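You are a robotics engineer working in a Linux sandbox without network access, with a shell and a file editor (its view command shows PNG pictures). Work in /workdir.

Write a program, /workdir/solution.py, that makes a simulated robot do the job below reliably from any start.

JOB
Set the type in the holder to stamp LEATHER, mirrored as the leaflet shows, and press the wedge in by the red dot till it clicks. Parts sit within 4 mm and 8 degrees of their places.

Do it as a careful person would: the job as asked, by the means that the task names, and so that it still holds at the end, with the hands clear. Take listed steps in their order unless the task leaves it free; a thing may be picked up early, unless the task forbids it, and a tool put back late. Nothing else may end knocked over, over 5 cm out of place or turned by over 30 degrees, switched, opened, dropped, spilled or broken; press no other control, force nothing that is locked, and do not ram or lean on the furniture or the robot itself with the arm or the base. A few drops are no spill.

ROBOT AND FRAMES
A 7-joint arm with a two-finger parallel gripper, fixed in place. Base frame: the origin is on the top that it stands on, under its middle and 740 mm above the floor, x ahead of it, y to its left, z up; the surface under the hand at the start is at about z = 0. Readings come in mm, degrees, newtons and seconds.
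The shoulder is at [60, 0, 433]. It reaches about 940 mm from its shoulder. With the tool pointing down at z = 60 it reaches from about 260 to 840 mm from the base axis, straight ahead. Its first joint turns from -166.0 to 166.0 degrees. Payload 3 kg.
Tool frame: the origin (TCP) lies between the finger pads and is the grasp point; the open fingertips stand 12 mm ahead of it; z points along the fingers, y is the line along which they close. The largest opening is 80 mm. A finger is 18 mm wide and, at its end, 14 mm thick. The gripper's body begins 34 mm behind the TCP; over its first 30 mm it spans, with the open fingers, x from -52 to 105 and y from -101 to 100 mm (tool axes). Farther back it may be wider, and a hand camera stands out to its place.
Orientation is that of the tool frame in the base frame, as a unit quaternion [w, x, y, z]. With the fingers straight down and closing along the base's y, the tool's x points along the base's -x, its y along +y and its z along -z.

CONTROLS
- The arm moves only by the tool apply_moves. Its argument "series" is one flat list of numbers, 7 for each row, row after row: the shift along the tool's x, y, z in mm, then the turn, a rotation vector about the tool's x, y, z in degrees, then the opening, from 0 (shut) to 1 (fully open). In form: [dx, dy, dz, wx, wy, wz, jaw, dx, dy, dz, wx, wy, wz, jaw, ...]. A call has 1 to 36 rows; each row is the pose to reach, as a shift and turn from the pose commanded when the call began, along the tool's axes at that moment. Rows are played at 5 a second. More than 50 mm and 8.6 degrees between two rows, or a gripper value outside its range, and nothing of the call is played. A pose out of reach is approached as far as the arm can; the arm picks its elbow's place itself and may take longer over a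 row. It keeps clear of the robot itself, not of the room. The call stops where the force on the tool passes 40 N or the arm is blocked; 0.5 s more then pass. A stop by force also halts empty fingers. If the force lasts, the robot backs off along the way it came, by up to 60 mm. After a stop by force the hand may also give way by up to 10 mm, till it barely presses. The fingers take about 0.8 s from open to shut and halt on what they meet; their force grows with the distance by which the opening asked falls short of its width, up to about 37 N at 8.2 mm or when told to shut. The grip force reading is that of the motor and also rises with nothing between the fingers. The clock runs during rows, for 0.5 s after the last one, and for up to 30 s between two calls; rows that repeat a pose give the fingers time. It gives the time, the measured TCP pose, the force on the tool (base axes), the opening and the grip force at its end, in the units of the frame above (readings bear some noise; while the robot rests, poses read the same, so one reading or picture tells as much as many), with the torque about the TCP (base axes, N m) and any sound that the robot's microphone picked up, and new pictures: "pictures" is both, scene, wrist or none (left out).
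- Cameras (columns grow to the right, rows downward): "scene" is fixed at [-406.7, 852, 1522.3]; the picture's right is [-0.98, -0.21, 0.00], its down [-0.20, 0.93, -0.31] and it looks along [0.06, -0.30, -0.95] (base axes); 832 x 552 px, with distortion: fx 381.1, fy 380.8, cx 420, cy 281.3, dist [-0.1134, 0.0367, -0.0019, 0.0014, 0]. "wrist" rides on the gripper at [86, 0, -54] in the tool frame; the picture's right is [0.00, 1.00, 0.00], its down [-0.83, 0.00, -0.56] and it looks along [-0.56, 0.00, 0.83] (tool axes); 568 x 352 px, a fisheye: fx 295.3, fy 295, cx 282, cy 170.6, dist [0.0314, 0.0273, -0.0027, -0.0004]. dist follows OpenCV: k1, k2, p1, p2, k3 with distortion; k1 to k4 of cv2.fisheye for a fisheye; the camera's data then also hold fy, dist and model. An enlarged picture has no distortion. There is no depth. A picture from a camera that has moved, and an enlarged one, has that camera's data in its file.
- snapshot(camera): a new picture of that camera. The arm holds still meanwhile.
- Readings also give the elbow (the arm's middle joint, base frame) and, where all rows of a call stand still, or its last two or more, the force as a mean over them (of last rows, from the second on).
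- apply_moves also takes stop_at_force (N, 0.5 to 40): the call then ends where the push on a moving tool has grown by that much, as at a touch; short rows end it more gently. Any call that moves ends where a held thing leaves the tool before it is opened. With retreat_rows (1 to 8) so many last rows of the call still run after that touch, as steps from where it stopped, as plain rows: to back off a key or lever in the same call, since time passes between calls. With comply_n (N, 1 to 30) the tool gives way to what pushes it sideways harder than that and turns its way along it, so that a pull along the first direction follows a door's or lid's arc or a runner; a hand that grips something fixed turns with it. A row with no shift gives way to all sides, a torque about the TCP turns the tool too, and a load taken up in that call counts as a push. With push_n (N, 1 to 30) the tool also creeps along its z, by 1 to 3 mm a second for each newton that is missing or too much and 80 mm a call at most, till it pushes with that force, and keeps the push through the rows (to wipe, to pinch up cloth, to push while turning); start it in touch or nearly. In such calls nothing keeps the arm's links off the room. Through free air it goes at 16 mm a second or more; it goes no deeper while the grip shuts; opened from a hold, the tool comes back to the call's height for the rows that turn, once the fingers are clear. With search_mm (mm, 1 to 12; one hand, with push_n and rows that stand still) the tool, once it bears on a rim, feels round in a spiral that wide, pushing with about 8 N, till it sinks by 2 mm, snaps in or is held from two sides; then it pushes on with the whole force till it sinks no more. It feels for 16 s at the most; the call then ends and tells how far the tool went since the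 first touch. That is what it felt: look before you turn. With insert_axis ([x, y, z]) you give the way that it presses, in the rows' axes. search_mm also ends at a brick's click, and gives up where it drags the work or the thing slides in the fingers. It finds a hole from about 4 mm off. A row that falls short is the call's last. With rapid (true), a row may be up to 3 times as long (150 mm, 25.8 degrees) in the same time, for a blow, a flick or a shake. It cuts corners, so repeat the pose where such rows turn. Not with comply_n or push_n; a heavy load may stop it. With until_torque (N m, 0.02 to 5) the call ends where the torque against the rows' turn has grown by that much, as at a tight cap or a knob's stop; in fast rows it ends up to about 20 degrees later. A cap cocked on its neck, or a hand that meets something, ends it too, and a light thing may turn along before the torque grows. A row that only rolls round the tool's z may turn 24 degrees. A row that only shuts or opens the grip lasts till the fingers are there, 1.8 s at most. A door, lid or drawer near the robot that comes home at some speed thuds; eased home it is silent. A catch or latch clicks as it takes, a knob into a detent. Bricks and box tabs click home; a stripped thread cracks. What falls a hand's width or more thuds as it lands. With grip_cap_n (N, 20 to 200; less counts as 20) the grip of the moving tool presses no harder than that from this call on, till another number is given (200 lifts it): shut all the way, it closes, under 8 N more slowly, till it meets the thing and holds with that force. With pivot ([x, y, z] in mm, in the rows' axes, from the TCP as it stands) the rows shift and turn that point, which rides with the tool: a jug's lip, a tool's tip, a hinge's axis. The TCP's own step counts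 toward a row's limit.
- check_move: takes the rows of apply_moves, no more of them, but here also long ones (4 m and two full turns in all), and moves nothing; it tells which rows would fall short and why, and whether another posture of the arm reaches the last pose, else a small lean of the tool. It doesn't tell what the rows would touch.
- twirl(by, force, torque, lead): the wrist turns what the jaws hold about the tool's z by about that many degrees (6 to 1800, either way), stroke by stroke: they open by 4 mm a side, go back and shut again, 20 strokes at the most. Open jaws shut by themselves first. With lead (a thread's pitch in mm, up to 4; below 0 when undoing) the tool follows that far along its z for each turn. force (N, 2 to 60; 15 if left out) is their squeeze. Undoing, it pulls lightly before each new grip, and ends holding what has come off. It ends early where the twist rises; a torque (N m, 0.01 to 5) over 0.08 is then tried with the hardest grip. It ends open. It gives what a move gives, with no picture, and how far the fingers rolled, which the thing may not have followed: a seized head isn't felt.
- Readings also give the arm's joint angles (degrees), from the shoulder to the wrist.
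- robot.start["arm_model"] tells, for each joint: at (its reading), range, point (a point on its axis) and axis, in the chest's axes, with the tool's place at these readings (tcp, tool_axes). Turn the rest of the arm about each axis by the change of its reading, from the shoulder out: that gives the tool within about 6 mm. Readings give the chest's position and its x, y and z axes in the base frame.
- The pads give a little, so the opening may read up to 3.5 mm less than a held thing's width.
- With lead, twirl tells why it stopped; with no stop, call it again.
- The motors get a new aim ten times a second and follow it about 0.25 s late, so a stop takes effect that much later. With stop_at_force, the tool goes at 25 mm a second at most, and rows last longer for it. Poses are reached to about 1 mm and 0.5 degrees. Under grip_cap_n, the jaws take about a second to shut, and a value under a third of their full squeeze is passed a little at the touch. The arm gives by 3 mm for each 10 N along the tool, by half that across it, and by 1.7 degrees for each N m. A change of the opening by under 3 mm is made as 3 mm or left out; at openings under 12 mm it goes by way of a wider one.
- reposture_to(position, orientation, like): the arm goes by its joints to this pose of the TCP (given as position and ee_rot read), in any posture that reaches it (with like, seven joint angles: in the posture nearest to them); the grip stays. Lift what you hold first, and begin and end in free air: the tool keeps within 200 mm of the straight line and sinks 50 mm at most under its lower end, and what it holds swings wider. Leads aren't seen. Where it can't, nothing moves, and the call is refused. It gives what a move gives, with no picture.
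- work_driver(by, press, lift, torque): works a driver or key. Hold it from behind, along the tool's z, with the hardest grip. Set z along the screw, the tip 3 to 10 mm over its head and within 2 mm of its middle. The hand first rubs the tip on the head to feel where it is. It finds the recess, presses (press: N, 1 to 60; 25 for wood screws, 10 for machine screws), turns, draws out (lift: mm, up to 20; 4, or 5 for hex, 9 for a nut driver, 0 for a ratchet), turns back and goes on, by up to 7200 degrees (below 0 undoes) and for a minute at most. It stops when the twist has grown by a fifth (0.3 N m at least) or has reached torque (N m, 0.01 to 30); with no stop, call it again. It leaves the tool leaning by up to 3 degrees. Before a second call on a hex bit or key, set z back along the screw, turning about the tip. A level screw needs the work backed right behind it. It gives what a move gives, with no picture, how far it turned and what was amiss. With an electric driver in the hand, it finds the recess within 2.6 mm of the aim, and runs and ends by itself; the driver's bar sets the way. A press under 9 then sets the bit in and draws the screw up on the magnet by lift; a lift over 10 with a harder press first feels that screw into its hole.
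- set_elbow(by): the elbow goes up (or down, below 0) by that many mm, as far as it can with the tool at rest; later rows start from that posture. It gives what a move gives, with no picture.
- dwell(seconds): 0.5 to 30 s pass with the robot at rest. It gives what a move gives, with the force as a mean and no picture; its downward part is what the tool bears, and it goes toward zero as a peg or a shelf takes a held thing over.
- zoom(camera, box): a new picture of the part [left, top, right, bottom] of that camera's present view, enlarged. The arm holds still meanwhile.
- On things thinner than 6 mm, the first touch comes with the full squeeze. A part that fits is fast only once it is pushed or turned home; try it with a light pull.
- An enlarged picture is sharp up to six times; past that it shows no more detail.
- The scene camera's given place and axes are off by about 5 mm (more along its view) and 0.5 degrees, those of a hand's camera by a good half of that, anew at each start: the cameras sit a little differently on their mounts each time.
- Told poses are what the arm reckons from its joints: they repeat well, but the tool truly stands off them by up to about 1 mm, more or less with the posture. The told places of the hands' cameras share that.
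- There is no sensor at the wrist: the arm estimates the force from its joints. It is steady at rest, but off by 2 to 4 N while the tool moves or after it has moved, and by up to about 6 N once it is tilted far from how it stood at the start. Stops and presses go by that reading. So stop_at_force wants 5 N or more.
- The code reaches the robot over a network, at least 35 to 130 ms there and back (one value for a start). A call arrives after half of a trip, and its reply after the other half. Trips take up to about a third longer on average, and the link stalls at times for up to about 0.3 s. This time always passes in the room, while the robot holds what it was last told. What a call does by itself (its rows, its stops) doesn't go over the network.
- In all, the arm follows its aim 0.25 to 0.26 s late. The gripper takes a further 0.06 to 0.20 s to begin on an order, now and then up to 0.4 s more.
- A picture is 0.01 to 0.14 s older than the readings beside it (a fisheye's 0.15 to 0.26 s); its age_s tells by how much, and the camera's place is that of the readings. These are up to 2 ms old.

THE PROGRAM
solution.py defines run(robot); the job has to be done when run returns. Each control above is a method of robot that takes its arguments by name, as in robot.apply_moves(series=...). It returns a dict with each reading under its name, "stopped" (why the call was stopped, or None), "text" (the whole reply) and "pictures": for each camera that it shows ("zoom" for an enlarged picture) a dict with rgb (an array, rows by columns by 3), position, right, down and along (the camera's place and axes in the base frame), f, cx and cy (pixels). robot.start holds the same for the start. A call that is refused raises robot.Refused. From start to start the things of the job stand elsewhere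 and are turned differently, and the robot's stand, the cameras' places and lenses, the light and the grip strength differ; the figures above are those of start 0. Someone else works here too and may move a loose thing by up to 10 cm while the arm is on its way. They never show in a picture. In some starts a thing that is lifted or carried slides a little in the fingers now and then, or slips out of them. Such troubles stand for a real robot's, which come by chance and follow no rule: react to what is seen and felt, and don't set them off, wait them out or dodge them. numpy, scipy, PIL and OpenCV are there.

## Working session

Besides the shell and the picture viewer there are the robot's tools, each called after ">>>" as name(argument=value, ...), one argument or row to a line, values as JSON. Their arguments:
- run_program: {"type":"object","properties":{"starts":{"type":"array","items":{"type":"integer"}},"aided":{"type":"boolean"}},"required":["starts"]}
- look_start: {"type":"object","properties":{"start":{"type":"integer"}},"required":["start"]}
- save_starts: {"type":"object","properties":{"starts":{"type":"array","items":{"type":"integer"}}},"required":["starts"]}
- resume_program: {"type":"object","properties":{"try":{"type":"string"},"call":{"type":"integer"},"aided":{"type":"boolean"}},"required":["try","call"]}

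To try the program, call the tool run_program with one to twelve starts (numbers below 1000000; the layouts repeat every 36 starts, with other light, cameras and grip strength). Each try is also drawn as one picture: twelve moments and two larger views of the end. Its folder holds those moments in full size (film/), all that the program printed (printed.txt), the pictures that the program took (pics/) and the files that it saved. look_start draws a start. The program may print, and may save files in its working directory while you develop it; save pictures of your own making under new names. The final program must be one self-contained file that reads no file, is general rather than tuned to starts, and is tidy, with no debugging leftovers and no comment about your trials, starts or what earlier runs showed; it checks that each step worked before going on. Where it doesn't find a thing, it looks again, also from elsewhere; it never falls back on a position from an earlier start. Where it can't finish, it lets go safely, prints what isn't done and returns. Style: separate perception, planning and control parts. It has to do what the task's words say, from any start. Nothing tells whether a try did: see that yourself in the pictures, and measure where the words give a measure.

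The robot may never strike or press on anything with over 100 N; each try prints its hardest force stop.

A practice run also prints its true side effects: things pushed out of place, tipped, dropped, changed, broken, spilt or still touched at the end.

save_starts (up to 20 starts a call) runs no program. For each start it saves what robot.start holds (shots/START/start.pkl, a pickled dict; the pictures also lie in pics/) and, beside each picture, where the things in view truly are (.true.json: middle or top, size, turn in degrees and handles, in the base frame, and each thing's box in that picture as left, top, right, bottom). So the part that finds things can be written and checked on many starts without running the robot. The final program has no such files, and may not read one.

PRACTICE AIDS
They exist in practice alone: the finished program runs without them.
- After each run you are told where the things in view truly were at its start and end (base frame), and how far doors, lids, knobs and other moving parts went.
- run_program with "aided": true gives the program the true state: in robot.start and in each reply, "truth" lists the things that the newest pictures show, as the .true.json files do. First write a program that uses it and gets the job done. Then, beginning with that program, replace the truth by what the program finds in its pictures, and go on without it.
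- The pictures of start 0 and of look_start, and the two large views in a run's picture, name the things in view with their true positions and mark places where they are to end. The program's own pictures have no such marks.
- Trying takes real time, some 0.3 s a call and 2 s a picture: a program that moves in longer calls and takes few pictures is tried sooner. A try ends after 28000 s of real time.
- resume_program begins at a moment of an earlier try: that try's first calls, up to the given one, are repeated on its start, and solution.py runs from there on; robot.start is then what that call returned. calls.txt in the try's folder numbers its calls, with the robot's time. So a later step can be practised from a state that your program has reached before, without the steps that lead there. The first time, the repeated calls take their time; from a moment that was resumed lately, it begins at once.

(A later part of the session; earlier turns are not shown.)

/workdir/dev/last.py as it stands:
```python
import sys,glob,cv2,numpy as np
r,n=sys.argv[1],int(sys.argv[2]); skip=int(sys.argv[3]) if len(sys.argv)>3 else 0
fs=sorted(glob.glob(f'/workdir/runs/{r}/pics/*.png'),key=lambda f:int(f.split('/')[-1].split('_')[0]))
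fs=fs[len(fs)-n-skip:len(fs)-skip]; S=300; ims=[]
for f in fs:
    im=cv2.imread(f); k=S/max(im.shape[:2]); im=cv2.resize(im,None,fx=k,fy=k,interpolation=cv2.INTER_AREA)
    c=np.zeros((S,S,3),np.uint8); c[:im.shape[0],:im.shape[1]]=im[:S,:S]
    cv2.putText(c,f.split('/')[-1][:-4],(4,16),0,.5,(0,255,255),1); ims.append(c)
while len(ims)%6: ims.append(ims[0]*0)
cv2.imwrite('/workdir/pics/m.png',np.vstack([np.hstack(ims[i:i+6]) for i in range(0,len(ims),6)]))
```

>>> run_program(
  starts=[207,208,209,210,211,212,213,214,215,216,217,218],
)

```text
start 207: the program ran to its end; ended at 951 s after 570 calls; force stops 0; side effects: none; picture: runs/049_start207/film.png
truly, at the start (base frame, mm): letter l type middle [147.0, 297.0, 12.0], turned -63.0 degrees; letter e type middle [96.0, 305.0, 12.0], turned -143.0 degrees; letter a type middle [84.0, 718.0, 12.0], turned -45.0 degrees; letter t type middle [237.0, 386.0, 12.0], turned -2.0 degrees; letter h type middle [257.0, 673.0, 12.0], turned 26.0 degrees; letter e type middle [198.0, 670.0, 12.0], turned 20.0 degrees; letter r type middle [243.0, 199.0, 12.0], turned -61.0 degrees; locking wedge middle [49.0, 664.0, 8.0], turned -65.0 degrees; letter f type middle [175.0, 225.0, 12.0], turned 87.0 degrees; stamp leaflet middle [-147.0, 521.0, 133.0], turned 87.0 degrees; letter p type middle [105.0, 655.0, 12.0], turned 95.0 degrees; letter k type middle [175.0, 725.0, 12.0], turned 84.0 degrees
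truly, at the end (base frame, mm): letter l type middle [154.0, 528.0, 36.0], turned 90.0 degrees; letter e type middle [155.0, 455.0, 36.0], turned 92.0 degrees; letter a type middle [155.0, 500.0, 36.0], turned 90.0 degrees; letter t type middle [155.0, 485.0, 36.0], turned 90.0 degrees; letter h type middle [155.0, 470.0, 36.0], turned 90.0 degrees; letter e type middle [155.0, 515.0, 36.0], turned 90.0 degrees; letter r type middle [155.0, 441.0, 36.0], turned 90.0 degrees; locking wedge middle [155.0, 424.0, 35.0], turned -90.0 degrees; letter p type middle [105.0, 655.0, 12.0], turned 95.0 degrees; stamp leaflet middle [-147.0, 521.0, 133.0], turned 87.0 degrees; letter f type middle [175.0, 225.0, 12.0], turned 87.0 degrees; letter k type middle [175.0, 725.0, 12.0], turned 84.0 degrees
Trying again: the part slipped out of the fingers.
Trying again: the E was not gripped as planned.
Trying again: the part slipped out of the fingers.
Trying again: the part slipped out of the fingers.
Trying again: the part slipped out of the fingers.
Trying again: the part slipped out of the fingers.
Done: the line is set for LEATHER, mirrored, and the wedge has clicked.

start 208: the simulator could not run this start; take another

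start 209: the program ran to its end; ended at 424 s after 295 calls; force stops 0; side effects: none; picture: runs/049_start209/film.png
truly, at the start (base frame, mm): letter l type middle [334.0, 72.0, 12.0], turned -66.0 degrees; letter e type middle [447.0, 26.0, 12.0], turned 41.0 degrees; letter a type middle [517.0, -320.0, 12.0], turned 109.0 degrees; letter t type middle [375.0, -215.0, 12.0], turned 110.0 degrees; letter h type middle [538.0, -468.0, 12.0], turned -6.0 degrees; letter e type middle [475.0, -232.0, 12.0], turned -65.0 degrees; letter r type middle [272.0, 68.0, 12.0], turned 144.0 degrees; locking wedge middle [718.0, -411.0, 8.0], turned -108.0 degrees; letter f type middle [318.0, 0.0, 12.0], turned -48.0 degrees; letter p type middle [672.0, -254.0, 12.0], turned -40.0 degrees; stamp leaflet middle [792.0, 0.0, 133.0], turned -43.0 degrees; letter k type middle [672.0, -353.0, 12.0], turned -51.0 degrees
truly, at the end (base frame, mm): letter l type middle [547.0, -200.0, 36.0], turned -45.0 degrees; letter e type middle [495.0, -148.0, 36.0], turned -45.0 degrees; letter a type middle [527.0, -180.0, 36.0], turned -45.0 degrees; letter t type middle [516.0, -169.0, 36.0], turned -45.0 degrees; letter h type middle [506.0, -158.0, 36.0], turned -45.0 degrees; letter e type middle [538.0, -191.0, 36.0], turned -45.0 degrees; letter r type middle [485.0, -138.0, 36.0], turned -45.0 degrees; locking wedge middle [473.0, -126.0, 35.0], turned -45.0 degrees; letter p type middle [672.0, -254.0, 12.0], turned -40.0 degrees; letter f type middle [318.0, 0.0, 12.0], turned -48.0 degrees; letter k type middle [672.0, -353.0, 12.0], turned -51.0 degrees; stamp leaflet middle [792.0, 0.0, 133.0], turned -43.0 degrees
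Trying again: the L was not gripped as planned.
Trying again: the A does not lie as it did.
Done: the line is set for LEATHER, mirrored, and the wedge has clicked.

start 210: the program ran to its end; ended at 522 s after 332 calls; force stops 0; side effects: none; picture: runs/049_start210/film.png
truly, at the start (base frame, mm): letter l type middle [308.0, -283.0, 12.0], turned -162.0 degrees; letter e type middle [362.0, -341.0, 12.0], turned 174.0 degrees; letter a type middle [260.0, -633.0, 12.0], turned -8.0 degrees; letter t type middle [183.0, -244.0, 12.0], turned 12.0 degrees; letter h type middle [283.0, -700.0, 12.0], turned 26.0 degrees; letter e type middle [217.0, -626.0, 12.0], turned 43.0 degrees; letter r type middle [226.0, -100.0, 12.0], turned -22.0 degrees; locking wedge middle [175.0, -751.0, 8.0], turned -172.0 degrees; letter p type middle [295.0, -655.0, 12.0], turned -85.0 degrees; stamp leaflet middle [554.0, -481.0, 133.0], turned -91.0 degrees; letter f type middle [225.0, -225.0, 12.0], turned -93.0 degrees; letter k type middle [225.0, -725.0, 12.0], turned -96.0 degrees
truly, at the end (base frame, mm): letter l type middle [245.0, -528.0, 36.0], turned -90.0 degrees; letter e type middle [245.0, -455.0, 36.0], turned -90.0 degrees; letter a type middle [245.0, -500.0, 36.0], turned -90.0 degrees; letter t type middle [245.0, -485.0, 36.0], turned -90.0 degrees; letter h type middle [245.0, -470.0, 36.0], turned 90.0 degrees; letter e type middle [245.0, -515.0, 36.0], turned -90.0 degrees; letter r type middle [245.0, -441.0, 36.0], turned -90.0 degrees; locking wedge middle [245.0, -424.0, 35.0], turned -90.0 degrees; letter p type middle [295.0, -655.0, 12.0], turned -85.0 degrees; stamp leaflet middle [554.0, -481.0, 133.0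], turned -91.0 degrees; letter k type middle [225.0, -725.0, 12.0], turned -96.0 degrees; letter f type middle [225.0, -225.0, 12.0], turned -93.0 degrees
Trying again: the part slipped out of the fingers.
Done: the line is set for LEATHER, mirrored, and the wedge has clicked.

start 211: the program ran to its end; ended at 588 s after 387 calls; force stops 1, the hardest at 40 N; side effects: none; picture: runs/049_start211/film.png
truly, at the start (base frame, mm): letter l type middle [276.0, -3.0, 12.0], turned -147.0 degrees; letter e type middle [517.0, 35.0, 12.0], turned 151.0 degrees; letter a type middle [703.0, 74.0, 12.0], turned -91.0 degrees; letter t type middle [418.0, -196.0, 12.0], turned 68.0 degrees; letter h type middle [892.0, -61.0, 12.0], turned -128.0 degrees; letter e type middle [676.0, -97.0, 12.0], turned -85.0 degrees; letter r type middle [209.0, -150.0, 12.0], turned 32.0 degrees; locking wedge middle [793.0, 158.0, 8.0], turned -94.0 degrees; letter f type middle [225.0, -75.0, 12.0], turned -3.0 degrees
truly, at the end (base frame, mm): letter l type middle [528.0, -55.0, 36.0], turned 0.0 degrees; letter e type middle [515.0, -55.0, 36.0], turned 0.0 degrees; letter a type middle [500.0, -55.0, 36.0], turned 0.0 degrees; letter t type middle [485.0, -55.0, 36.0], turned 0.0 degrees; letter h type middle [470.0, -55.0, 36.0], turned 180.0 degrees; letter e type middle [455.0, -55.0, 36.0], turned 0.0 degrees; letter r type middle [441.0, -55.0, 36.0], turned 0.0 degrees; locking wedge middle [424.0, -55.0, 35.0], turned 1.0 degrees; letter p type middle [655.0, -5.0, 12.0], turned 5.0 degrees; stamp leaflet middle [548.0, 208.0, 133.0], turned 2.0 degrees; letter f type middle [225.0, -75.0, 12.0], turned -3.0 degrees; letter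 k type middle [725.0, -75.0, 12.0], turned -6.0 degrees
Trying again: the L was not gripped as planned.
Trying again: the way to the L is no longer free.
Trying again: the part slipped out of the fingers.
Trying again: the part slipped out of the fingers.
Done: the line is set for LEATHER, mirrored, and the wedge has clicked.

start 212: the program ran to its end; ended at 450 s after 317 calls; force stops 0; side effects: none; picture: runs/049_start212/film.png
truly, at the start (base frame, mm): letter l type middle [181.0, 287.0, 12.0], turned 111.0 degrees; letter e type middle [114.0, 303.0, 12.0], turned -87.0 degrees; letter a type middle [126.0, 692.0, 12.0], turned -135.0 degrees; letter t type middle [266.0, 369.0, 12.0], turned -61.0 degrees; letter h type middle [272.0, 793.0, 12.0], turned 17.0 degrees; letter e type middle [303.0, 462.0, 12.0], turned 123.0 degrees; letter r type middle [247.0, 97.0, 12.0], turned -132.0 degrees; locking wedge middle [171.0, 625.0, 8.0], turned -104.0 degrees; stamp leaflet middle [-71.0, 505.0, 133.0], turned 89.0 degrees; letter p type middle [105.0, 655.0, 12.0], turned 95.0 degrees; letter f type middle [175.0, 225.0, 12.0], turned 87.0 degrees; letter k type middle [175.0, 725.0, 12.0], turned 84.0 degrees
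truly, at the end (base frame, mm): letter l type middle [155.0, 528.0, 36.0], turned 90.0 degrees; letter e type middle [155.0, 455.0, 36.0], turned 90.0 degrees; letter a type middle [155.0, 500.0, 36.0], turned 90.0 degrees; letter t type middle [154.0, 485.0, 36.0], turned 90.0 degrees; letter h type middle [154.0, 470.0, 36.0], turned -90.0 degrees; letter e type middle [155.0, 515.0, 36.0], turned 90.0 degrees; letter r type middle [155.0, 441.0, 36.0], turned 90.0 degrees; locking wedge middle [155.0, 424.0, 35.0], turned 90.0 degrees; stamp leaflet middle [-71.0, 505.0, 133.0], turned 89.0 degrees; letter p type middle [105.0, 655.0, 12.0], turned 95.0 degrees; letter f type middle [175.0, 225.0, 12.0], turned 87.0 degrees; letter k type middle [175.0, 725.0, 12.0], turned 84.0 degrees
Done: the line is set for LEATHER, mirrored, and the wedge has clicked.

start 213: the program ran to its end; ended at 506 s after 343 calls; force stops 0; side effects: none; picture: runs/049_start213/film.png
truly, at the start (base frame, mm): letter l type middle [377.0, 43.0, 12.0], turned -102.0 degrees; letter e type middle [532.0, 46.0, 12.0], turned -21.0 degrees; letter a type middle [697.0, -323.0, 12.0], turned -79.0 degrees; letter t type middle [303.0, -206.0, 12.0], turned -141.0 degrees; letter h type middle [701.0, -454.0, 12.0], turned 95.0 degrees; letter e type middle [636.0, -177.0, 12.0], turned -158.0 degrees; letter r type middle [257.0, 57.0, 12.0], turned -119.0 degrees; locking wedge middle [734.0, -286.0, 8.0], turned 139.0 degrees; letter f type middle [318.0, 0.0, 12.0], turned -48.0 degrees; stamp leaflet middle [790.0, -60.0, 133.0], turned -58.0 degrees
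truly, at the end (base frame, mm): letter l type middle [547.0, -200.0, 36.0], turned -45.0 degrees; letter e type middle [538.0, -191.0, 36.0], turned -45.0 degrees; letter a type middle [527.0, -181.0, 36.0], turned -45.0 degrees; letter t type middle [516.0, -170.0, 36.0], turned -45.0 degrees; letter h type middle [505.0, -159.0, 36.0], turned 135.0 degrees; letter e type middle [495.0, -149.0, 36.0], turned -44.0 degrees; letter r type middle [485.0, -138.0, 36.0], turned -44.0 degrees; locking wedge middle [473.0, -126.0, 35.0], turned -44.0 degrees; letter p type middle [672.0, -255.0, 12.0], turned -40.0 degrees; stamp leaflet middle [790.0, -60.0, 133.0], turned -58.0 degrees; letter k type middle [672.0, -354.0, 12.0], turned -51.0 degrees; letter f type middle [318.0, 0.0, 12.0], turned -48.0 degrees
Trying again: the part slipped out of the fingers.
Done: the line is set for LEATHER, mirrored, and the wedge has clicked.

start 214: the program ran to its end; ended at 398 s after 280 calls; force stops 0; side effects: none; picture: runs/049_start214/film.png
truly, at the start (base frame, mm): letter l type middle [195.0, 266.0, 12.0], turned -110.0 degrees; letter e type middle [301.0, 258.0, 12.0], turned -2.0 degrees; letter a type middle [752.0, 307.0, 12.0], turned -130.0 degrees; letter t type middle [353.0, 100.0, 12.0], turned 22.0 degrees; letter h type middle [797.0, 180.0, 12.0], turned 173.0 degrees; letter e type middle [638.0, 149.0, 12.0], turned 12.0 degrees; letter r type middle [231.0, 152.0, 12.0], turned 150.0 degrees; locking wedge middle [808.0, 329.0, 8.0], turned 76.0 degrees; stamp leaflet middle [534.0, 497.0, 133.0], turned -2.0 degrees; letter f type middle [225.0, 225.0, 12.0], turned -3.0 degrees; letter p type middle [655.0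, 295.0, 12.0], turned 5.0 degrees; letter k type middle [725.0, 225.0, 12.0], turned -6.0 degrees
truly, at the end (base frame, mm): letter l type middle [528.0, 245.0, 36.0], turned 0.0 degrees; letter e type middle [515.0, 245.0, 36.0], turned 0.0 degrees; letter a type middle [500.0, 245.0, 36.0], turned 0.0 degrees; letter t type middle [485.0, 245.0, 36.0], turned 0.0 degrees; letter h type middle [470.0, 245.0, 36.0], turned 180.0 degrees; letter e type middle [455.0, 245.0, 36.0], turned 0.0 degrees; letter r type middle [441.0, 245.0, 36.0], turned 0.0 degrees; locking wedge middle [424.0, 245.0, 35.0], turned 0.0 degrees; letter p type middle [655.0, 295.0, 12.0], turned 5.0 degrees; stamp leaflet middle [534.0, 497.0, 133.0], turned -2.0 degrees; letter k type middle [725.0, 225.0, 12.0], turned -6.0 degrees; letter f type middle [225.0, 225.0, 12.0], turned -3.0 degrees
Trying again: the R was not gripped as planned.
Done: the line is set for LEATHER, mirrored, and the wedge has clicked.

start 215: the program ran to its end; ended at 615 s after 422 calls; force stops 0; side effects: none; picture: runs/049_start215/film.png
truly, at the start (base frame, mm): letter l type middle [266.0, -10.0, 12.0], turned -42.0 degrees; letter e type middle [353.0, -79.0, 12.0], turned 12.0 degrees; letter a type middle [723.0, -171.0, 12.0], turned -126.0 degrees; letter t type middle [367.0, -238.0, 12.0], turned 122.0 degrees; letter h type middle [580.0, -431.0, 12.0], turned 103.0 degrees; letter e type middle [622.0, -323.0, 12.0], turned -105.0 degrees; letter r type middle [262.0, 157.0, 12.0], turned -158.0 degrees; locking wedge middle [679.0, -430.0, 8.0], turned -133.0 degrees; stamp leaflet middle [732.0, 46.0, 133.0], turned -47.0 degrees; letter f type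 middle [318.0, 0.0, 12.0], turned -48.0 degrees; letter p type middle [672.0, -254.0, 12.0], turned -40.0 degrees
truly, at the end (base frame, mm): letter l type middle [547.0, -200.0, 36.0], turned -45.0 degrees; letter e type middle [495.0, -148.0, 36.0], turned -45.0 degrees; letter a type middle [527.0, -180.0, 36.0], turned -45.0 degrees; letter t type middle [516.0, -169.0, 36.0], turned -45.0 degrees; letter h type middle [506.0, -159.0, 36.0], turned 135.0 degrees; letter e type middle [538.0, -191.0, 36.0], turned -45.0 degrees; letter r type middle [485.0, -139.0, 36.0], turned -45.0 degrees; locking wedge middle [473.0, -126.0, 35.0], turned 134.0 degrees; letter p type middle [672.0, -254.0, 12.0], turned -40.0 degrees; stamp leaflet middle [732.0, 46.0, 133.0], turned -47.0 degrees; letter f type middle [318.0, 0.0, 12.0], turned -48.0 degrees; letter k type middle [672.0, -353.0, 12.0], turned -51.0 degrees
Trying again: the part slipped out of the fingers.
Trying again: the unread type does not lie as it did.
Trying again: the unread type does not lie as it did.
Trying again: the part slipped out of the fingers.
Done: the line is set for LEATHER, mirrored, and the wedge has clicked.

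start 216: the program ran to its end; ended at 471 s after 331 calls; force stops 0; side effects: none; picture: runs/049_start216/film.png
truly, at the start (base frame, mm): letter l type middle [279.0, 298.0, 12.0], turned 44.0 degrees; letter e type middle [190.0, 269.0, 12.0], turned -145.0 degrees; letter a type middle [296.0, -210.0, 12.0], turned -144.0 degrees; letter t type middle [236.0, 170.0, 12.0], turned -124.0 degrees; letter h type middle [225.0, -362.0, 12.0], turned -167.0 degrees; letter e type middle [364.0, -142.0, 12.0], turned 171.0 degrees; locking wedge middle [246.0, -265.0, 8.0], turned 30.0 degrees; letter p type middle [295.0, -155.0, 12.0], turned -85.0 degrees; stamp leaflet middle [481.0, 102.0, 133.0], turned -95.0 degrees; letter k type middle [225.0, -225.0, 12.0], turned -96.0 degrees
truly, at the end (base frame, mm): letter l type middle [245.0, -28.0, 36.0], turned -90.0 degrees; letter e type middle [245.0, 45.0, 36.0], turned -90.0 degrees; letter a type middle [245.0, 0.0, 36.0], turned -90.0 degrees; letter t type middle [245.0, 15.0, 36.0], turned -90.0 degrees; letter h type middle [245.0, 30.0, 36.0], turned -90.0 degrees; letter e type middle [245.0, -15.0, 36.0], turned -90.0 degrees; letter r type middle [245.0, 59.0, 36.0], turned -90.0 degrees; locking wedge middle [245.0, 76.0, 35.0], turned 90.0 degrees; stamp leaflet middle [481.0, 102.0, 133.0], turned -95.0 degrees; letter p type middle [295.0, -155.0, 12.0], turned -85.0 degrees; letter k type middle [225.0, -225.0, 12.0], turned -96.0 degrees; letter f type middle [225.0, 275.0, 12.0], turned -93.0 degrees
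Done: the line is set for LEATHER, mirrored, and the wedge has clicked.

start 217: the program ran to its end; ended at 524 s after 352 calls; force stops 1, the hardest at 40 N; side effects: none; picture: runs/049_start217/film.png
truly, at the start (base frame, mm): letter l type middle [371.0, 31.0, 12.0], turned 150.0 degrees; letter e type middle [391.0, 93.0, 12.0], turned -172.0 degrees; letter a type middle [623.0, -127.0, 12.0], turned 130.0 degrees; letter t type middle [290.0, -21.0, 12.0], turned -12.0 degrees; letter h type middle [697.0, -440.0, 12.0], turned -80.0 degrees; letter e type middle [570.0, -225.0, 12.0], turned -31.0 degrees; letter r type middle [290.0, 119.0, 12.0], turned -13.0 degrees; locking wedge middle [680.0, -236.0, 8.0], turned -73.0 degrees; letter p type middle [601.0, -184.0, 12.0], turned -40.0 degrees; letter k type middle [601.0, -283.0, 12.0], turned -51.0 degrees; stamp leaflet middle [570.0, 136.0, 133.0], turned -46.0 degrees
truly, at the end (base frame, mm): letter l type middle [476.0, -129.0, 36.0], turned -45.0 degrees; letter e type middle [425.0, -77.0, 36.0], turned -45.0 degrees; letter a type middle [456.0, -110.0, 36.0], turned -45.0 degrees; letter t type middle [445.0, -98.0, 36.0], turned -45.0 degrees; letter h type middle [435.0, -88.0, 36.0], turned -45.0 degrees; letter e type middle [467.0, -120.0, 36.0], turned -45.0 degrees; letter r type middle [414.0, -67.0, 36.0], turned -45.0 degrees; locking wedge middle [402.0, -56.0, 35.0], turned -45.0 degrees; letter p type middle [602.0, -184.0, 12.0], turned -40.0 degrees; stamp leaflet middle [570.0, 136.0, 133.0], turned -46.0 degrees; letter k type middle [601.0, -283.0, 12.0], turned -51.0 degrees; letter f type middle [247.0, 71.0, 12.0], turned -48.0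 degrees
Trying again: the part slipped out of the fingers.
Trying again: the part slipped out of the fingers.
Done: the line is set for LEATHER, mirrored, and the wedge has clicked.

start 218: the program ran to its end; ended at 432 s after 302 calls; force stops 0; side effects: none; picture: runs/049_start218/film.png
truly, at the start (base frame, mm): letter l type middle [138.0, -195.0, 12.0], turned 138.0 degrees; letter e type middle [307.0, -127.0, 12.0], turned -8.0 degrees; letter a type middle [617.0, -225.0, 12.0], turned -92.0 degrees; letter t type middle [339.0, -301.0, 12.0], turned 50.0 degrees; letter h type middle [641.0, -118.0, 12.0], turned 122.0 degrees; letter e type middle [577.0, -196.0, 12.0], turned 29.0 degrees; letter r type middle [166.0, -274.0, 12.0], turned 143.0 degrees; locking wedge middle [667.0, -19.0, 8.0], turned -145.0 degrees; stamp leaflet middle [391.0, 71.0, 133.0], turned 3.0 degrees; letter p type middle [605.0, -155.0, 12.0], turned 5.0 degrees
truly, at the end (base frame, mm): letter l type middle [478.0, -205.0, 36.0], turned 0.0 degrees; letter e type middle [405.0, -205.0, 36.0], turned 0.0 degrees; letter a type middle [450.0, -205.0, 36.0], turned 0.0 degrees; letter t type middle [435.0, -205.0, 36.0], turned 0.0 degrees; letter h type middle [420.0, -205.0, 36.0], turned -180.0 degrees; letter e type middle [465.0, -205.0, 36.0], turned 0.0 degrees; letter r type middle [391.0, -205.0, 36.0], turned 0.0 degrees; locking wedge middle [374.0, -205.0, 35.0], turned 1.0 degrees; letter p type middle [605.0, -155.0, 12.0], turned 5.0 degrees; stamp leaflet middle [391.0, 71.0, 133.0], turned 3.0 degrees; letter k type middle [675.0, -225.0, 12.0], turned -6.0 degrees; letter f type middle [175.0, -225.0, 12.0],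 turned -3.0 degrees
Done: the line is set for LEATHER, mirrored, and the wedge has clicked.
```

>>> look_start(
  start=190,
)

```text
start 190: the simulator could not run this start; take another
```

>>> look_start(
  start=208,
)

```text
start 208: the simulator could not run this start; take another
```

>>> run_program(
  starts=[219,220,221,222,223,224,225,226,227,228,229,230],
)

```text
start 219: the program ran to its end; ended at 667 s after 421 calls; force stops 0; side effects: none; picture: runs/052_start219/film.png
truly, at the start (base frame, mm): letter l type middle [184.0, 418.0, 12.0], turned -44.0 degrees; letter e type middle [337.0, 284.0, 12.0], turned 73.0 degrees; letter a type middle [611.0, 299.0, 12.0], turned -70.0 degrees; letter t type middle [386.0, 330.0, 12.0], turned 135.0 degrees; letter h type middle [815.0, 134.0, 12.0], turned 154.0 degrees; letter e type middle [507.0, 135.0, 12.0], turned -160.0 degrees; letter r type middle [229.0, 326.0, 12.0], turned -15.0 degrees; locking wedge middle [791.0, 315.0, 8.0], turned 143.0 degrees; letter f type middle [225.0, 225.0, 12.0], turned -3.0 degrees; stamp leaflet middle [606.0, 505.0, 133.0], turned 11.0 degrees
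truly, at the end (base frame, mm): letter l type middle [528.0, 245.0, 36.0], turned 0.0 degrees; letter e type middle [455.0, 245.0, 36.0], turned 0.0 degrees; letter a type middle [500.0, 245.0, 36.0], turned 0.0 degrees; letter t type middle [485.0, 245.0, 36.0], turned 0.0 degrees; letter h type middle [470.0, 245.0, 36.0], turned 180.0 degrees; letter e type middle [515.0, 245.0, 36.0], turned 0.0 degrees; letter r type middle [441.0, 245.0, 36.0], turned 0.0 degrees; locking wedge middle [424.0, 245.0, 35.0], turned 0.0 degrees; letter p type middle [655.0, 295.0, 12.0], turned 5.0 degrees; stamp leaflet middle [606.0, 505.0, 133.0], turned 11.0 degrees; letter k type middle [725.0, 225.0, 12.0], turned -6.0 degrees; letter f type middle [225.0, 225.0, 12.0], turned -3.0 degrees
Trying again: the E was not gripped as planned.
Trying again: the wedge did not go into the channel.
Done: the line is set for LEATHER, mirrored, and the wedge has clicked.

start 220: the program ran to its end; ended at 1017 s after 649 calls; force stops 0; side effects: none; picture: runs/052_start220/film.png
truly, at the start (base frame, mm): letter l type middle [283.0, 300.0, 12.0], turned 38.0 degrees; letter e type middle [322.0, 391.0, 12.0], turned 160.0 degrees; letter a type middle [617.0, 280.0, 12.0], turned -87.0 degrees; letter t type middle [456.0, 355.0, 12.0], turned 171.0 degrees; letter h type middle [740.0, 37.0, 12.0], turned -162.0 degrees; letter e type middle [558.0, 46.0, 12.0], turned 8.0 degrees; letter r type middle [163.0, 344.0, 12.0], turned -20.0 degrees; locking wedge middle [691.0, 135.0, 8.0], turned 105.0 degrees; stamp leaflet middle [587.0, 527.0, 133.0], turned -11.0 degrees; letter p type middle [655.0, 295.0, 12.0], turned 5.0 degrees; letter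 k type middle [725.0, 225.0, 12.0], turned -6.0 degrees; letter f type middle [225.0, 225.0, 12.0], turned -3.0 degrees
truly, at the end (base frame, mm): letter l type middle [528.0, 245.0, 36.0], turned 0.0 degrees; letter e type middle [515.0, 245.0, 36.0], turned 0.0 degrees; letter a type middle [500.0, 245.0, 36.0], turned 0.0 degrees; letter t type middle [485.0, 245.0, 36.0], turned 0.0 degrees; letter h type middle [470.0, 245.0, 36.0], turned -180.0 degrees; letter e type middle [455.0, 245.0, 36.0], turned 0.0 degrees; letter r type middle [441.0, 245.0, 36.0], turned 0.0 degrees; locking wedge middle [424.0, 245.0, 35.0], turned 180.0 degrees; letter p type middle [655.0, 295.0, 12.0], turned 5.0 degrees; stamp leaflet middle [587.0, 527.0, 133.0], turned -11.0 degrees; letter f type middle [225.0, 225.0, 12.0], turned -3.0 degrees; letter k type middle [725.0, 225.0, 12.0], turned -6.0 degrees
Trying again: the part slipped out of the fingers.
Trying again: the part slipped out of the fingers.
Trying again: the part slipped out of the fingers.
Trying again: the unread type does not lie as it did.
Trying again: the unread type does not lie as it did.
Trying again: the part slipped out of the fingers.
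Trying again: the E was not gripped as planned.
Trying again: the part slipped out of the fingers.
Trying again: the part slipped out of the fingers.
Trying again: the part slipped out of the fingers.
Done: the line is set for LEATHER, mirrored, and the wedge has clicked.

start 221: the program ran to its end; ended at 752 s after 469 calls; force stops 0; side effects: none; picture: runs/052_start221/film.png
truly, at the start (base frame, mm): letter l type middle [166.0, 383.0, 12.0], turned 22.0 degrees; letter e type middle [282.0, 301.0, 12.0], turned 151.0 degrees; letter a type middle [833.0, 257.0, 12.0], turned -25.0 degrees; letter t type middle [270.0, 130.0, 12.0], turned 153.0 degrees; letter h type middle [720.0, 316.0, 12.0], turned 152.0 degrees; letter e type middle [640.0, 157.0, 12.0], turned 5.0 degrees; letter r type middle [232.0, 275.0, 12.0], turned -140.0 degrees; locking wedge middle [763.0, 332.0, 8.0], turned 84.0 degrees
truly, at the end (base frame, mm): letter l type middle [528.0, 245.0, 36.0], turned 0.0 degrees; letter e type middle [515.0, 245.0, 36.0], turned 0.0 degrees; letter a type middle [500.0, 245.0, 36.0], turned 0.0 degrees; letter t type middle [485.0, 245.0, 36.0], turned 0.0 degrees; letter h type middle [470.0, 245.0, 36.0], turned 180.0 degrees; letter e type middle [455.0, 245.0, 36.0], turned 0.0 degrees; letter r type middle [441.0, 245.0, 36.0], turned 0.0 degrees; locking wedge middle [424.0, 245.0, 35.0], turned 0.0 degrees; stamp leaflet middle [440.0, 472.0, 133.0], turned -3.0 degrees; letter p type middle [655.0, 295.0, 12.0], turned 5.0 degrees; letter k type middle [725.0, 224.0, 12.0], turned -7.0 degrees; letter f type middle [225.0, 225.0, 12.0], turned -3.0 degrees
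Trying again: the part slipped out of the fingers.
Trying again: the part slipped out of the fingers.
Trying again: the part slipped out of the fingers.
Done: the line is set for LEATHER, mirrored, and the wedge has clicked.

start 222: the program ran to its end; ended at 467 s after 300 calls; force stops 0; side effects: none; picture: runs/052_start222/film.png
truly, at the start (base frame, mm): letter l type middle [428.0, 75.0, 12.0], turned 100.0 degrees; letter e type middle [408.0, -58.0, 12.0], turned 163.0 degrees; letter a type middle [655.0, -315.0, 12.0], turned 114.0 degrees; letter t type middle [345.0, -108.0, 12.0], turned -9.0 degrees; letter h type middle [711.0, -315.0, 12.0], turned -103.0 degrees; letter e type middle [449.0, -242.0, 12.0], turned -12.0 degrees; letter r type middle [345.0, 83.0, 12.0], turned -78.0 degrees; locking wedge middle [705.0, -203.0, 8.0], turned -108.0 degrees; letter f type middle [318.0, 0.0, 12.0], turned -48.0 degrees; letter p type middle [672.0, -254.0, 12.0], turned -40.0 degrees; letter k type middle [672.0, -353.0, 12.0], turned -51.0 degrees
truly, at the end (base frame, mm): letter l type middle [547.0, -200.0, 36.0], turned -45.0 degrees; letter e type middle [538.0, -191.0, 36.0], turned -45.0 degrees; letter a type middle [527.0, -180.0, 36.0], turned -45.0 degrees; letter t type middle [516.0, -169.0, 36.0], turned -45.0 degrees; letter h type middle [506.0, -158.0, 36.0], turned -45.0 degrees; letter e type middle [495.0, -149.0, 36.0], turned -45.0 degrees; letter r type middle [484.0, -138.0, 36.0], turned -45.0 degrees; locking wedge middle [473.0, -126.0, 35.0], turned 135.0 degrees; letter p type middle [672.0, -254.0, 12.0], turned -40.0 degrees; stamp leaflet middle [775.0, -57.0, 133.0], turned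 -38.0 degrees; letter k type middle [672.0, -353.0, 12.0], turned -51.0 degrees; letter f type middle [318.0, 0.0, 12.0], turned -48.0 degrees
Done: the line is set for LEATHER, mirrored, and the wedge has clicked.

start 223: the program ran to its end; ended at 571 s after 343 calls; force stops 0; side effects: none; picture: runs/052_start223/film.png
truly, at the start (base frame, mm): letter l type middle [256.0, 82.0, 12.0], turned 62.0 degrees; letter e type middle [399.0, -76.0, 12.0], turned -77.0 degrees; letter a type middle [787.0, -297.0, 12.0], turned 115.0 degrees; letter t type middle [469.0, 61.0, 12.0], turned 55.0 degrees; letter h type middle [513.0, -500.0, 12.0], turned -173.0 degrees; letter e type middle [658.0, -202.0, 12.0], turned -161.0 degrees; letter r type middle [340.0, 37.0, 12.0], turned -131.0 degrees; locking wedge middle [592.0, -345.0, 8.0], turned -126.0 degrees; stamp leaflet middle [685.0, 65.0, 133.0], turned -47.0 degrees; letter f type middle [318.0, 0.0, 12.0], turned -48.0 degrees
truly, at the end (base frame, mm): letter l type middle [547.0, -200.0, 36.0], turned -45.0 degrees; letter e type middle [495.0, -149.0, 36.0], turned -45.0 degrees; letter a type middle [527.0, -180.0, 36.0], turned -45.0 degrees; letter t type middle [516.0, -169.0, 36.0], turned -45.0 degrees; letter h type middle [505.0, -159.0, 36.0], turned 135.0 degrees; letter e type middle [538.0, -191.0, 36.0], turned -45.0 degrees; letter r type middle [485.0, -138.0, 36.0], turned -45.0 degrees; locking wedge middle [473.0, -126.0, 35.0], turned -45.0 degrees; letter p type middle [672.0, -255.0, 12.0], turned -40.0 degrees; stamp leaflet middle [685.0, 65.0, 133.0], turned -47.0 degrees; letter f type middle [318.0, 0.0, 12.0], turned -48.0 degrees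; letter k type middle [672.0, -354.0, 12.0], turned -51.0 degrees
Trying again: the wedge was not gripped as planned.
Done: the line is set for LEATHER, mirrored, and the wedge has clicked.

start 224: the program ran to its end; ended at 482 s after 326 calls; force stops 0; side effects: none; picture: runs/052_start224/film.png
truly, at the start (base frame, mm): letter l type middle [464.0, 14.0, 12.0], turned -165.0 degrees; letter e type middle [437.0, -42.0, 12.0], turned 60.0 degrees; letter a type middle [695.0, -307.0, 12.0], turned 41.0 degrees; letter t type middle [412.0, -185.0, 12.0], turned -87.0 degrees; letter h type middle [604.0, -470.0, 12.0], turned -49.0 degrees; letter e type middle [665.0, -199.0, 12.0], turned 136.0 degrees; letter r type middle [260.0, 110.0, 12.0], turned 37.0 degrees; locking wedge middle [666.0, -466.0, 8.0], turned -77.0 degrees
truly, at the end (base frame, mm): letter l type middle [547.0, -200.0, 36.0], turned -45.0 degrees; letter e type middle [495.0, -148.0, 36.0], turned -45.0 degrees; letter a type middle [527.0, -180.0, 36.0], turned -45.0 degrees; letter t type middle [516.0, -169.0, 36.0], turned -45.0 degrees; letter h type middle [506.0, -158.0, 36.0], turned -45.0 degrees; letter e type middle [537.0, -191.0, 36.0], turned -45.0 degrees; letter r type middle [485.0, -138.0, 36.0], turned -45.0 degrees; locking wedge middle [473.0, -126.0, 35.0], turned -45.0 degrees; letter p type middle [672.0, -254.0, 12.0], turned -40.0 degrees; stamp leaflet middle [633.0, 86.0, 133.0], turned -31.0 degrees; letter k type middle [672.0, -353.0, 12.0], turned -51.0 degrees; letter f type middle [318.0, 0.0, 12.0], turned -48.0 degrees
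Trying again: the L does not lie as it did.
Trying again: the part slipped out of the fingers.
Trying again: the A is no longer where it was.
Done: the line is set for LEATHER, mirrored, and the wedge has clicked.

start 225: the program ran to its end; ended at 486 s after 310 calls; force stops 0; side effects: none; picture: runs/052_start225/film.png
truly, at the start (base frame, mm): letter l type middle [362.0, 63.0, 12.0], turned 130.0 degrees; letter e type middle [461.0, -69.0, 12.0], turned 133.0 degrees; letter a type middle [609.0, -456.0, 12.0], turned 78.0 degrees; letter t type middle [370.0, 6.0, 12.0], turned -55.0 degrees; letter h type middle [727.0, -478.0, 12.0], turned -25.0 degrees; letter e type middle [652.0, -212.0, 12.0], turned -101.0 degrees; letter r type middle [340.0, 114.0, 12.0], turned 148.0 degrees; locking wedge middle [751.0, -330.0, 8.0], turned -73.0 degrees; letter p type middle [601.0, -254.0, 12.0], turned -40.0 degrees; letter k type middle [601.0, -353.0, 12.0], turned -51.0 degrees; letter f type middle [247.0, 0.0, 12.0], turned -48.0 degrees; stamp leaflet middle [717.0, -51.0, 133.0], turned -54.0 degrees
truly, at the end (base frame, mm): letter l type middle [476.0, -200.0, 36.0], turned -45.0 degrees; letter e type middle [467.0, -191.0, 36.0], turned -45.0 degrees; letter a type middle [456.0, -180.0, 36.0], turned -45.0 degrees; letter t type middle [445.0, -169.0, 36.0], turned -45.0 degrees; letter h type middle [434.0, -159.0, 36.0], turned -45.0 degrees; letter e type middle [424.0, -148.0, 36.0], turned -45.0 degrees; letter r type middle [414.0, -138.0, 36.0], turned -45.0 degrees; locking wedge middle [402.0, -126.0, 35.0], turned -45.0 degrees; letter p type middle [601.0, -254.0, 12.0], turned -40.0 degrees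; stamp leaflet middle [717.0, -51.0, 133.0], turned -54.0 degrees; letter f type middle [247.0, 0.0, 12.0], turned -48.0 degrees; letter k type middle [601.0, -353.0, 12.0], turned -51.0 degrees
Done: the line is set for LEATHER, mirrored, and the wedge has clicked.

start 226: the program ran to its end; ended at 440 s after 297 calls; force stops 1, the hardest at 40 N; side effects: none; picture: runs/052_start226/film.png
truly, at the start (base frame, mm): letter l type middle [228.0, 239.0, 12.0], turned 57.0 degrees; letter e type middle [330.0, 282.0, 12.0], turned -153.0 degrees; letter a type middle [675.0, 254.0, 12.0], turned 142.0 degrees; letter t type middle [282.0, 190.0, 12.0], turned 171.0 degrees; letter h type middle [642.0, 141.0, 12.0], turned 96.0 degrees; letter e type middle [546.0, 124.0, 12.0], turned 110.0 degrees; letter r type middle [146.0, 323.0, 12.0], turned -39.0 degrees; locking wedge middle [759.0, 252.0, 8.0], turned -57.0 degrees; letter k type middle [675.0, 175.0, 12.0], turned -6.0 degrees; letter p type middle [605.0, 245.0, 12.0], turned 5.0 degrees
truly, at the end (base frame, mm): letter l type middle [478.0, 195.0, 36.0], turned 0.0 degrees; letter e type middle [465.0, 195.0, 36.0], turned 0.0 degrees; letter a type middle [450.0, 195.0, 36.0], turned 0.0 degrees; letter t type middle [435.0, 195.0, 36.0], turned 0.0 degrees; letter h type middle [420.0, 195.0, 36.0], turned -180.0 degrees; letter e type middle [405.0, 195.0, 36.0], turned 0.0 degrees; letter r type middle [391.0, 195.0, 36.0], turned 0.0 degrees; locking wedge middle [374.0, 195.0, 35.0], turned 0.0 degrees; stamp leaflet middle [448.0, 445.0, 133.0], turned 10.0 degrees; letter p type middle [605.0, 245.0, 12.0], turned 5.0 degrees; letter k type middle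 [675.0, 175.0, 12.0], turned -6.0 degrees; letter f type middle [175.0, 175.0, 12.0], turned -3.0 degrees
Trying again: the way to the E is no longer free.
Done: the line is set for LEATHER, mirrored, and the wedge has clicked.

start 227: the program ran to its end; ended at 397 s after 261 calls; force stops 0; side effects: none; picture: runs/052_start227/film.png
truly, at the start (base frame, mm): letter l type middle [167.0, -194.0, 12.0], turned -29.0 degrees; letter e type middle [299.0, -201.0, 12.0], turned 75.0 degrees; letter a type middle [650.0, -183.0, 12.0], turned 100.0 degrees; letter t type middle [365.0, -244.0, 12.0], turned -35.0 degrees; letter h type middle [683.0, -338.0, 12.0], turned -76.0 degrees; letter e type middle [574.0, -396.0, 12.0], turned -165.0 degrees; letter r type middle [181.0, -282.0, 12.0], turned 105.0 degrees; locking wedge middle [710.0, -116.0, 8.0], turned -119.0 degrees; letter f type middle [225.0, -175.0, 12.0], turned -3.0 degrees
truly, at the end (base frame, mm): letter l type middle [528.0, -155.0, 36.0], turned 0.0 degrees; letter e type middle [455.0, -155.0, 36.0], turned 0.0 degrees; letter a type middle [500.0, -155.0, 36.0], turned 0.0 degrees; letter t type middle [485.0, -155.0, 36.0], turned 0.0 degrees; letter h type middle [470.0, -155.0, 36.0], turned 0.0 degrees; letter e type middle [515.0, -155.0, 36.0], turned 0.0 degrees; letter r type middle [440.0, -155.0, 36.0], turned 0.0 degrees; locking wedge middle [424.0, -155.0, 35.0], turned 0.0 degrees; stamp leaflet middle [483.0, 75.0, 133.0], turned 16.0 degrees; letter p type middle [655.0, -105.0, 12.0], turned 5.0 degrees; letter f type middle [225.0, -175.0, 12.0], turned -3.0 degrees; letter k type middle [725.0, -175.0, 12.0], turned -6.0 degrees
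Done: the line is set for LEATHER, mirrored, and the wedge has clicked.

start 228: the program ran to its end; ended at 591 s after 362 calls; force stops 0; side effects: none; picture: runs/052_start228/film.png
truly, at the start (base frame, mm): letter l type middle [370.0, 76.0, 12.0], turned -136.0 degrees; letter e type middle [444.0, 16.0, 12.0], turned 135.0 degrees; letter a type middle [747.0, -269.0, 12.0], turned -92.0 degrees; letter t type middle [370.0, 13.0, 12.0], turned -139.0 degrees; letter h type middle [790.0, -400.0, 12.0], turned 177.0 degrees; letter e type middle [639.0, -270.0, 12.0], turned -129.0 degrees; letter r type middle [283.0, -18.0, 12.0], turned 105.0 degrees; locking wedge middle [813.0, -306.0, 8.0], turned -152.0 degrees; letter f type middle [318.0, 0.0, 12.0], turned -48.0 degrees; stamp leaflet middle [725.0, 15.0, 133.0], turned -33.0 degrees; letter p type middle [672.0, -254.0, 12.0], turned -40.0 degrees
truly, at the end (base frame, mm): letter l type middle [547.0, -200.0, 36.0], turned -45.0 degrees; letter e type middle [495.0, -149.0, 36.0], turned -45.0 degrees; letter a type middle [527.0, -180.0, 36.0], turned -45.0 degrees; letter t type middle [516.0, -170.0, 36.0], turned -45.0 degrees; letter h type middle [506.0, -159.0, 36.0], turned -45.0 degrees; letter e type middle [537.0, -191.0, 36.0], turned -45.0 degrees; letter r type middle [485.0, -138.0, 36.0], turned -45.0 degrees; locking wedge middle [473.0, -126.0, 35.0], turned -45.0 degrees; letter p type middle [672.0, -254.0, 12.0], turned -40.0 degrees; stamp leaflet middle [725.0, 15.0, 133.0], turned -33.0 degrees; letter f type middle [318.0, 0.0, 12.0], turned -48.0 degrees; letter k type middle [672.0, -353.0, 12.0], turned -51.0 degrees
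Trying again: the part slipped out of the fingers.
Trying again: the part slipped out of the fingers.
Done: the line is set for LEATHER, mirrored, and the wedge has clicked.

start 229: the program ran to its end; ended at 435 s after 298 calls; force stops 0; side effects: none; picture: runs/052_start229/film.png
truly, at the start (base frame, mm): letter l type middle [162.0, -285.0, 12.0], turned 102.0 degrees; letter e type middle [148.0, -196.0, 12.0], turned 54.0 degrees; letter a type middle [489.0, -589.0, 12.0], turned -94.0 degrees; letter t type middle [214.0, -264.0, 12.0], turned 180.0 degrees; letter h type middle [422.0, -737.0, 12.0], turned 60.0 degrees; letter e type middle [487.0, -529.0, 12.0], turned 78.0 degrees; locking wedge middle [565.0, -407.0, 8.0], turned 146.0 degrees; stamp leaflet middle [395.0, -138.0, 133.0], turned -50.0 degrees; letter p type middle [460.0, -467.0, 12.0], turned -40.0 degrees; letter k type middle [460.0, -566.0, 12.0], turned -51.0 degrees; letter f type middle [106.0, -212.0, 12.0], turned -48.0 degrees
truly, at the end (base frame, mm): letter l type middle [335.0, -412.0, 36.0], turned -45.0 degrees; letter e type middle [283.0, -361.0, 36.0], turned -45.0 degrees; letter a type middle [315.0, -393.0, 36.0], turned -45.0 degrees; letter t type middle [304.0, -381.0, 36.0], turned -45.0 degrees; letter h type middle [294.0, -371.0, 36.0], turned 135.0 degrees; letter e type middle [326.0, -403.0, 36.0], turned -45.0 degrees; letter r type middle [273.0, -350.0, 36.0], turned -45.0 degrees; locking wedge middle [261.0, -338.0, 35.0], turned -45.0 degrees; letter p type middle [460.0, -467.0, 12.0], turned -40.0 degrees; stamp leaflet middle [395.0, -138.0, 133.0], turned -50.0 degrees; letter k type middle [460.0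, -566.0, 12.0], turned -51.0 degrees; letter f type middle [106.0, -212.0, 12.0], turned -48.0 degrees
Done: the line is set for LEATHER, mirrored, and the wedge has clicked.

start 230: the program ran to its end; ended at 382 s after 263 calls; force stops 0; side effects: none; picture: runs/052_start230/film.png
truly, at the start (base frame, mm): letter l type middle [391.0, 43.0, 12.0], turned 167.0 degrees; letter e type middle [349.0, -134.0, 12.0], turned -33.0 degrees; letter a type middle [709.0, -333.0, 12.0], turned -146.0 degrees; letter t type middle [371.0, -45.0, 12.0], turned 15.0 degrees; letter h type middle [651.0, -468.0, 12.0], turned 67.0 degrees; letter e type middle [413.0, -367.0, 12.0], turned -93.0 degrees; letter r type middle [243.0, 48.0, 12.0], turned 3.0 degrees; locking wedge middle [596.0, -325.0, 8.0], turned 11.0 degrees; letter k type middle [672.0, -353.0, 12.0], turned -51.0 degrees; letter p type middle [672.0, -254.0, 12.0], turned -40.0 degrees
truly, at the end (base frame, mm): letter l type middle [547.0, -200.0, 36.0], turned -45.0 degrees; letter e type middle [538.0, -191.0, 36.0], turned -45.0 degrees; letter a type middle [527.0, -180.0, 36.0], turned -45.0 degrees; letter t type middle [516.0, -169.0, 36.0], turned -45.0 degrees; letter h type middle [505.0, -159.0, 36.0], turned 135.0 degrees; letter e type middle [495.0, -148.0, 36.0], turned -45.0 degrees; letter r type middle [485.0, -139.0, 36.0], turned -45.0 degrees; locking wedge middle [473.0, -126.0, 35.0], turned -45.0 degrees; letter p type middle [672.0, -254.0, 12.0], turned -40.0 degrees; stamp leaflet middle [766.0, -2.0, 133.0], turned -51.0 degrees; letter f type middle [318.0, 0.0, 12.0], turned -48.0 degrees; letter k type middle [672.0, -353.0,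 12.0], turned -51.0 degrees
Done: the line is set for LEATHER, mirrored, and the wedge has clicked.
```

```bash
cd /workdir && awk 'NR>=255 && NR<=345' runs/052_start219/calls.txt | awk '{printf "%s:%s:%s ", $1,$2,substr($4,1,5)} END{print ""}'; python3 dev/last.py 052_start219 24 12
```

```text
255:390.6:snaps 256:390.7:zoom 257:393.9:repos 258:395.0:dwell 259:395.1:zoom 260:401.9:repos 261:403.1:dwell 262:403.2:zoom 263:416.3:repos 264:417.6:dwell 265:417.6:zoom 266:428.3:repos 267:429.4:dwell 268:429.5:zoom 269:439.9:apply 270:443.1:repos 271:444.2:dwell 272:444.3:snaps 273:444.4:zoom 274:445.4:apply 275:448.6:apply 276:450.0:apply 277:451.6:apply 278:456.8:repos 279:458.8:repos 280:461.6:apply 281:463.8:apply 282:465.0:apply 283:466.6:apply 284:467.6:apply 285:469.9:repos 286:471.0:dwell 287:471.1:snaps 288:471.2:zoom 289:474.5:repos 290:475.6:repos 291:476.7:dwell 292:476.8:zoom 293:479.6:repos 294:485.0:repos 295:486.1:dwell 296:486.2:zoom 297:496.5:apply 298:498.3:repos 299:500.1:repos 300:501.2:dwell 301:501.3:snaps 302:501.5:zoom 303:502.4:apply 304:505.6:apply 305:506.8:apply 306:508.4:apply 307:510.1:repos 308:513.1:apply 309:515.4:apply 310:516.6:apply 311:518.4:apply 312:519.6:repos 313:520.7:dwell 314:520.8:snaps 315:521.0:zoom 316:523.9:repos 317:525.0:repos 318:526.1:dwell 319:526.2:zoom 320:528.5:apply 321:529.3:repos 322:530.4:dwell 323:530.5:snaps 324:530.7:zoom 325:531.6:apply 326:534.8:apply 327:536.2:apply 328:537.8:apply 329:538.9:repos 330:540.6:repos 331:541.7:dwell 332:541.9:zoom 333:542.8:apply 334:544.7:apply 335:545.5:apply 336:546.3:apply 337:547.8:apply 338:548.6:apply 339:551.9:repos 340:555.5:repos 341:558.5:apply 342:560.6:apply 343:561.8:apply 344:563.6:apply 345:567.0:repos 
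```

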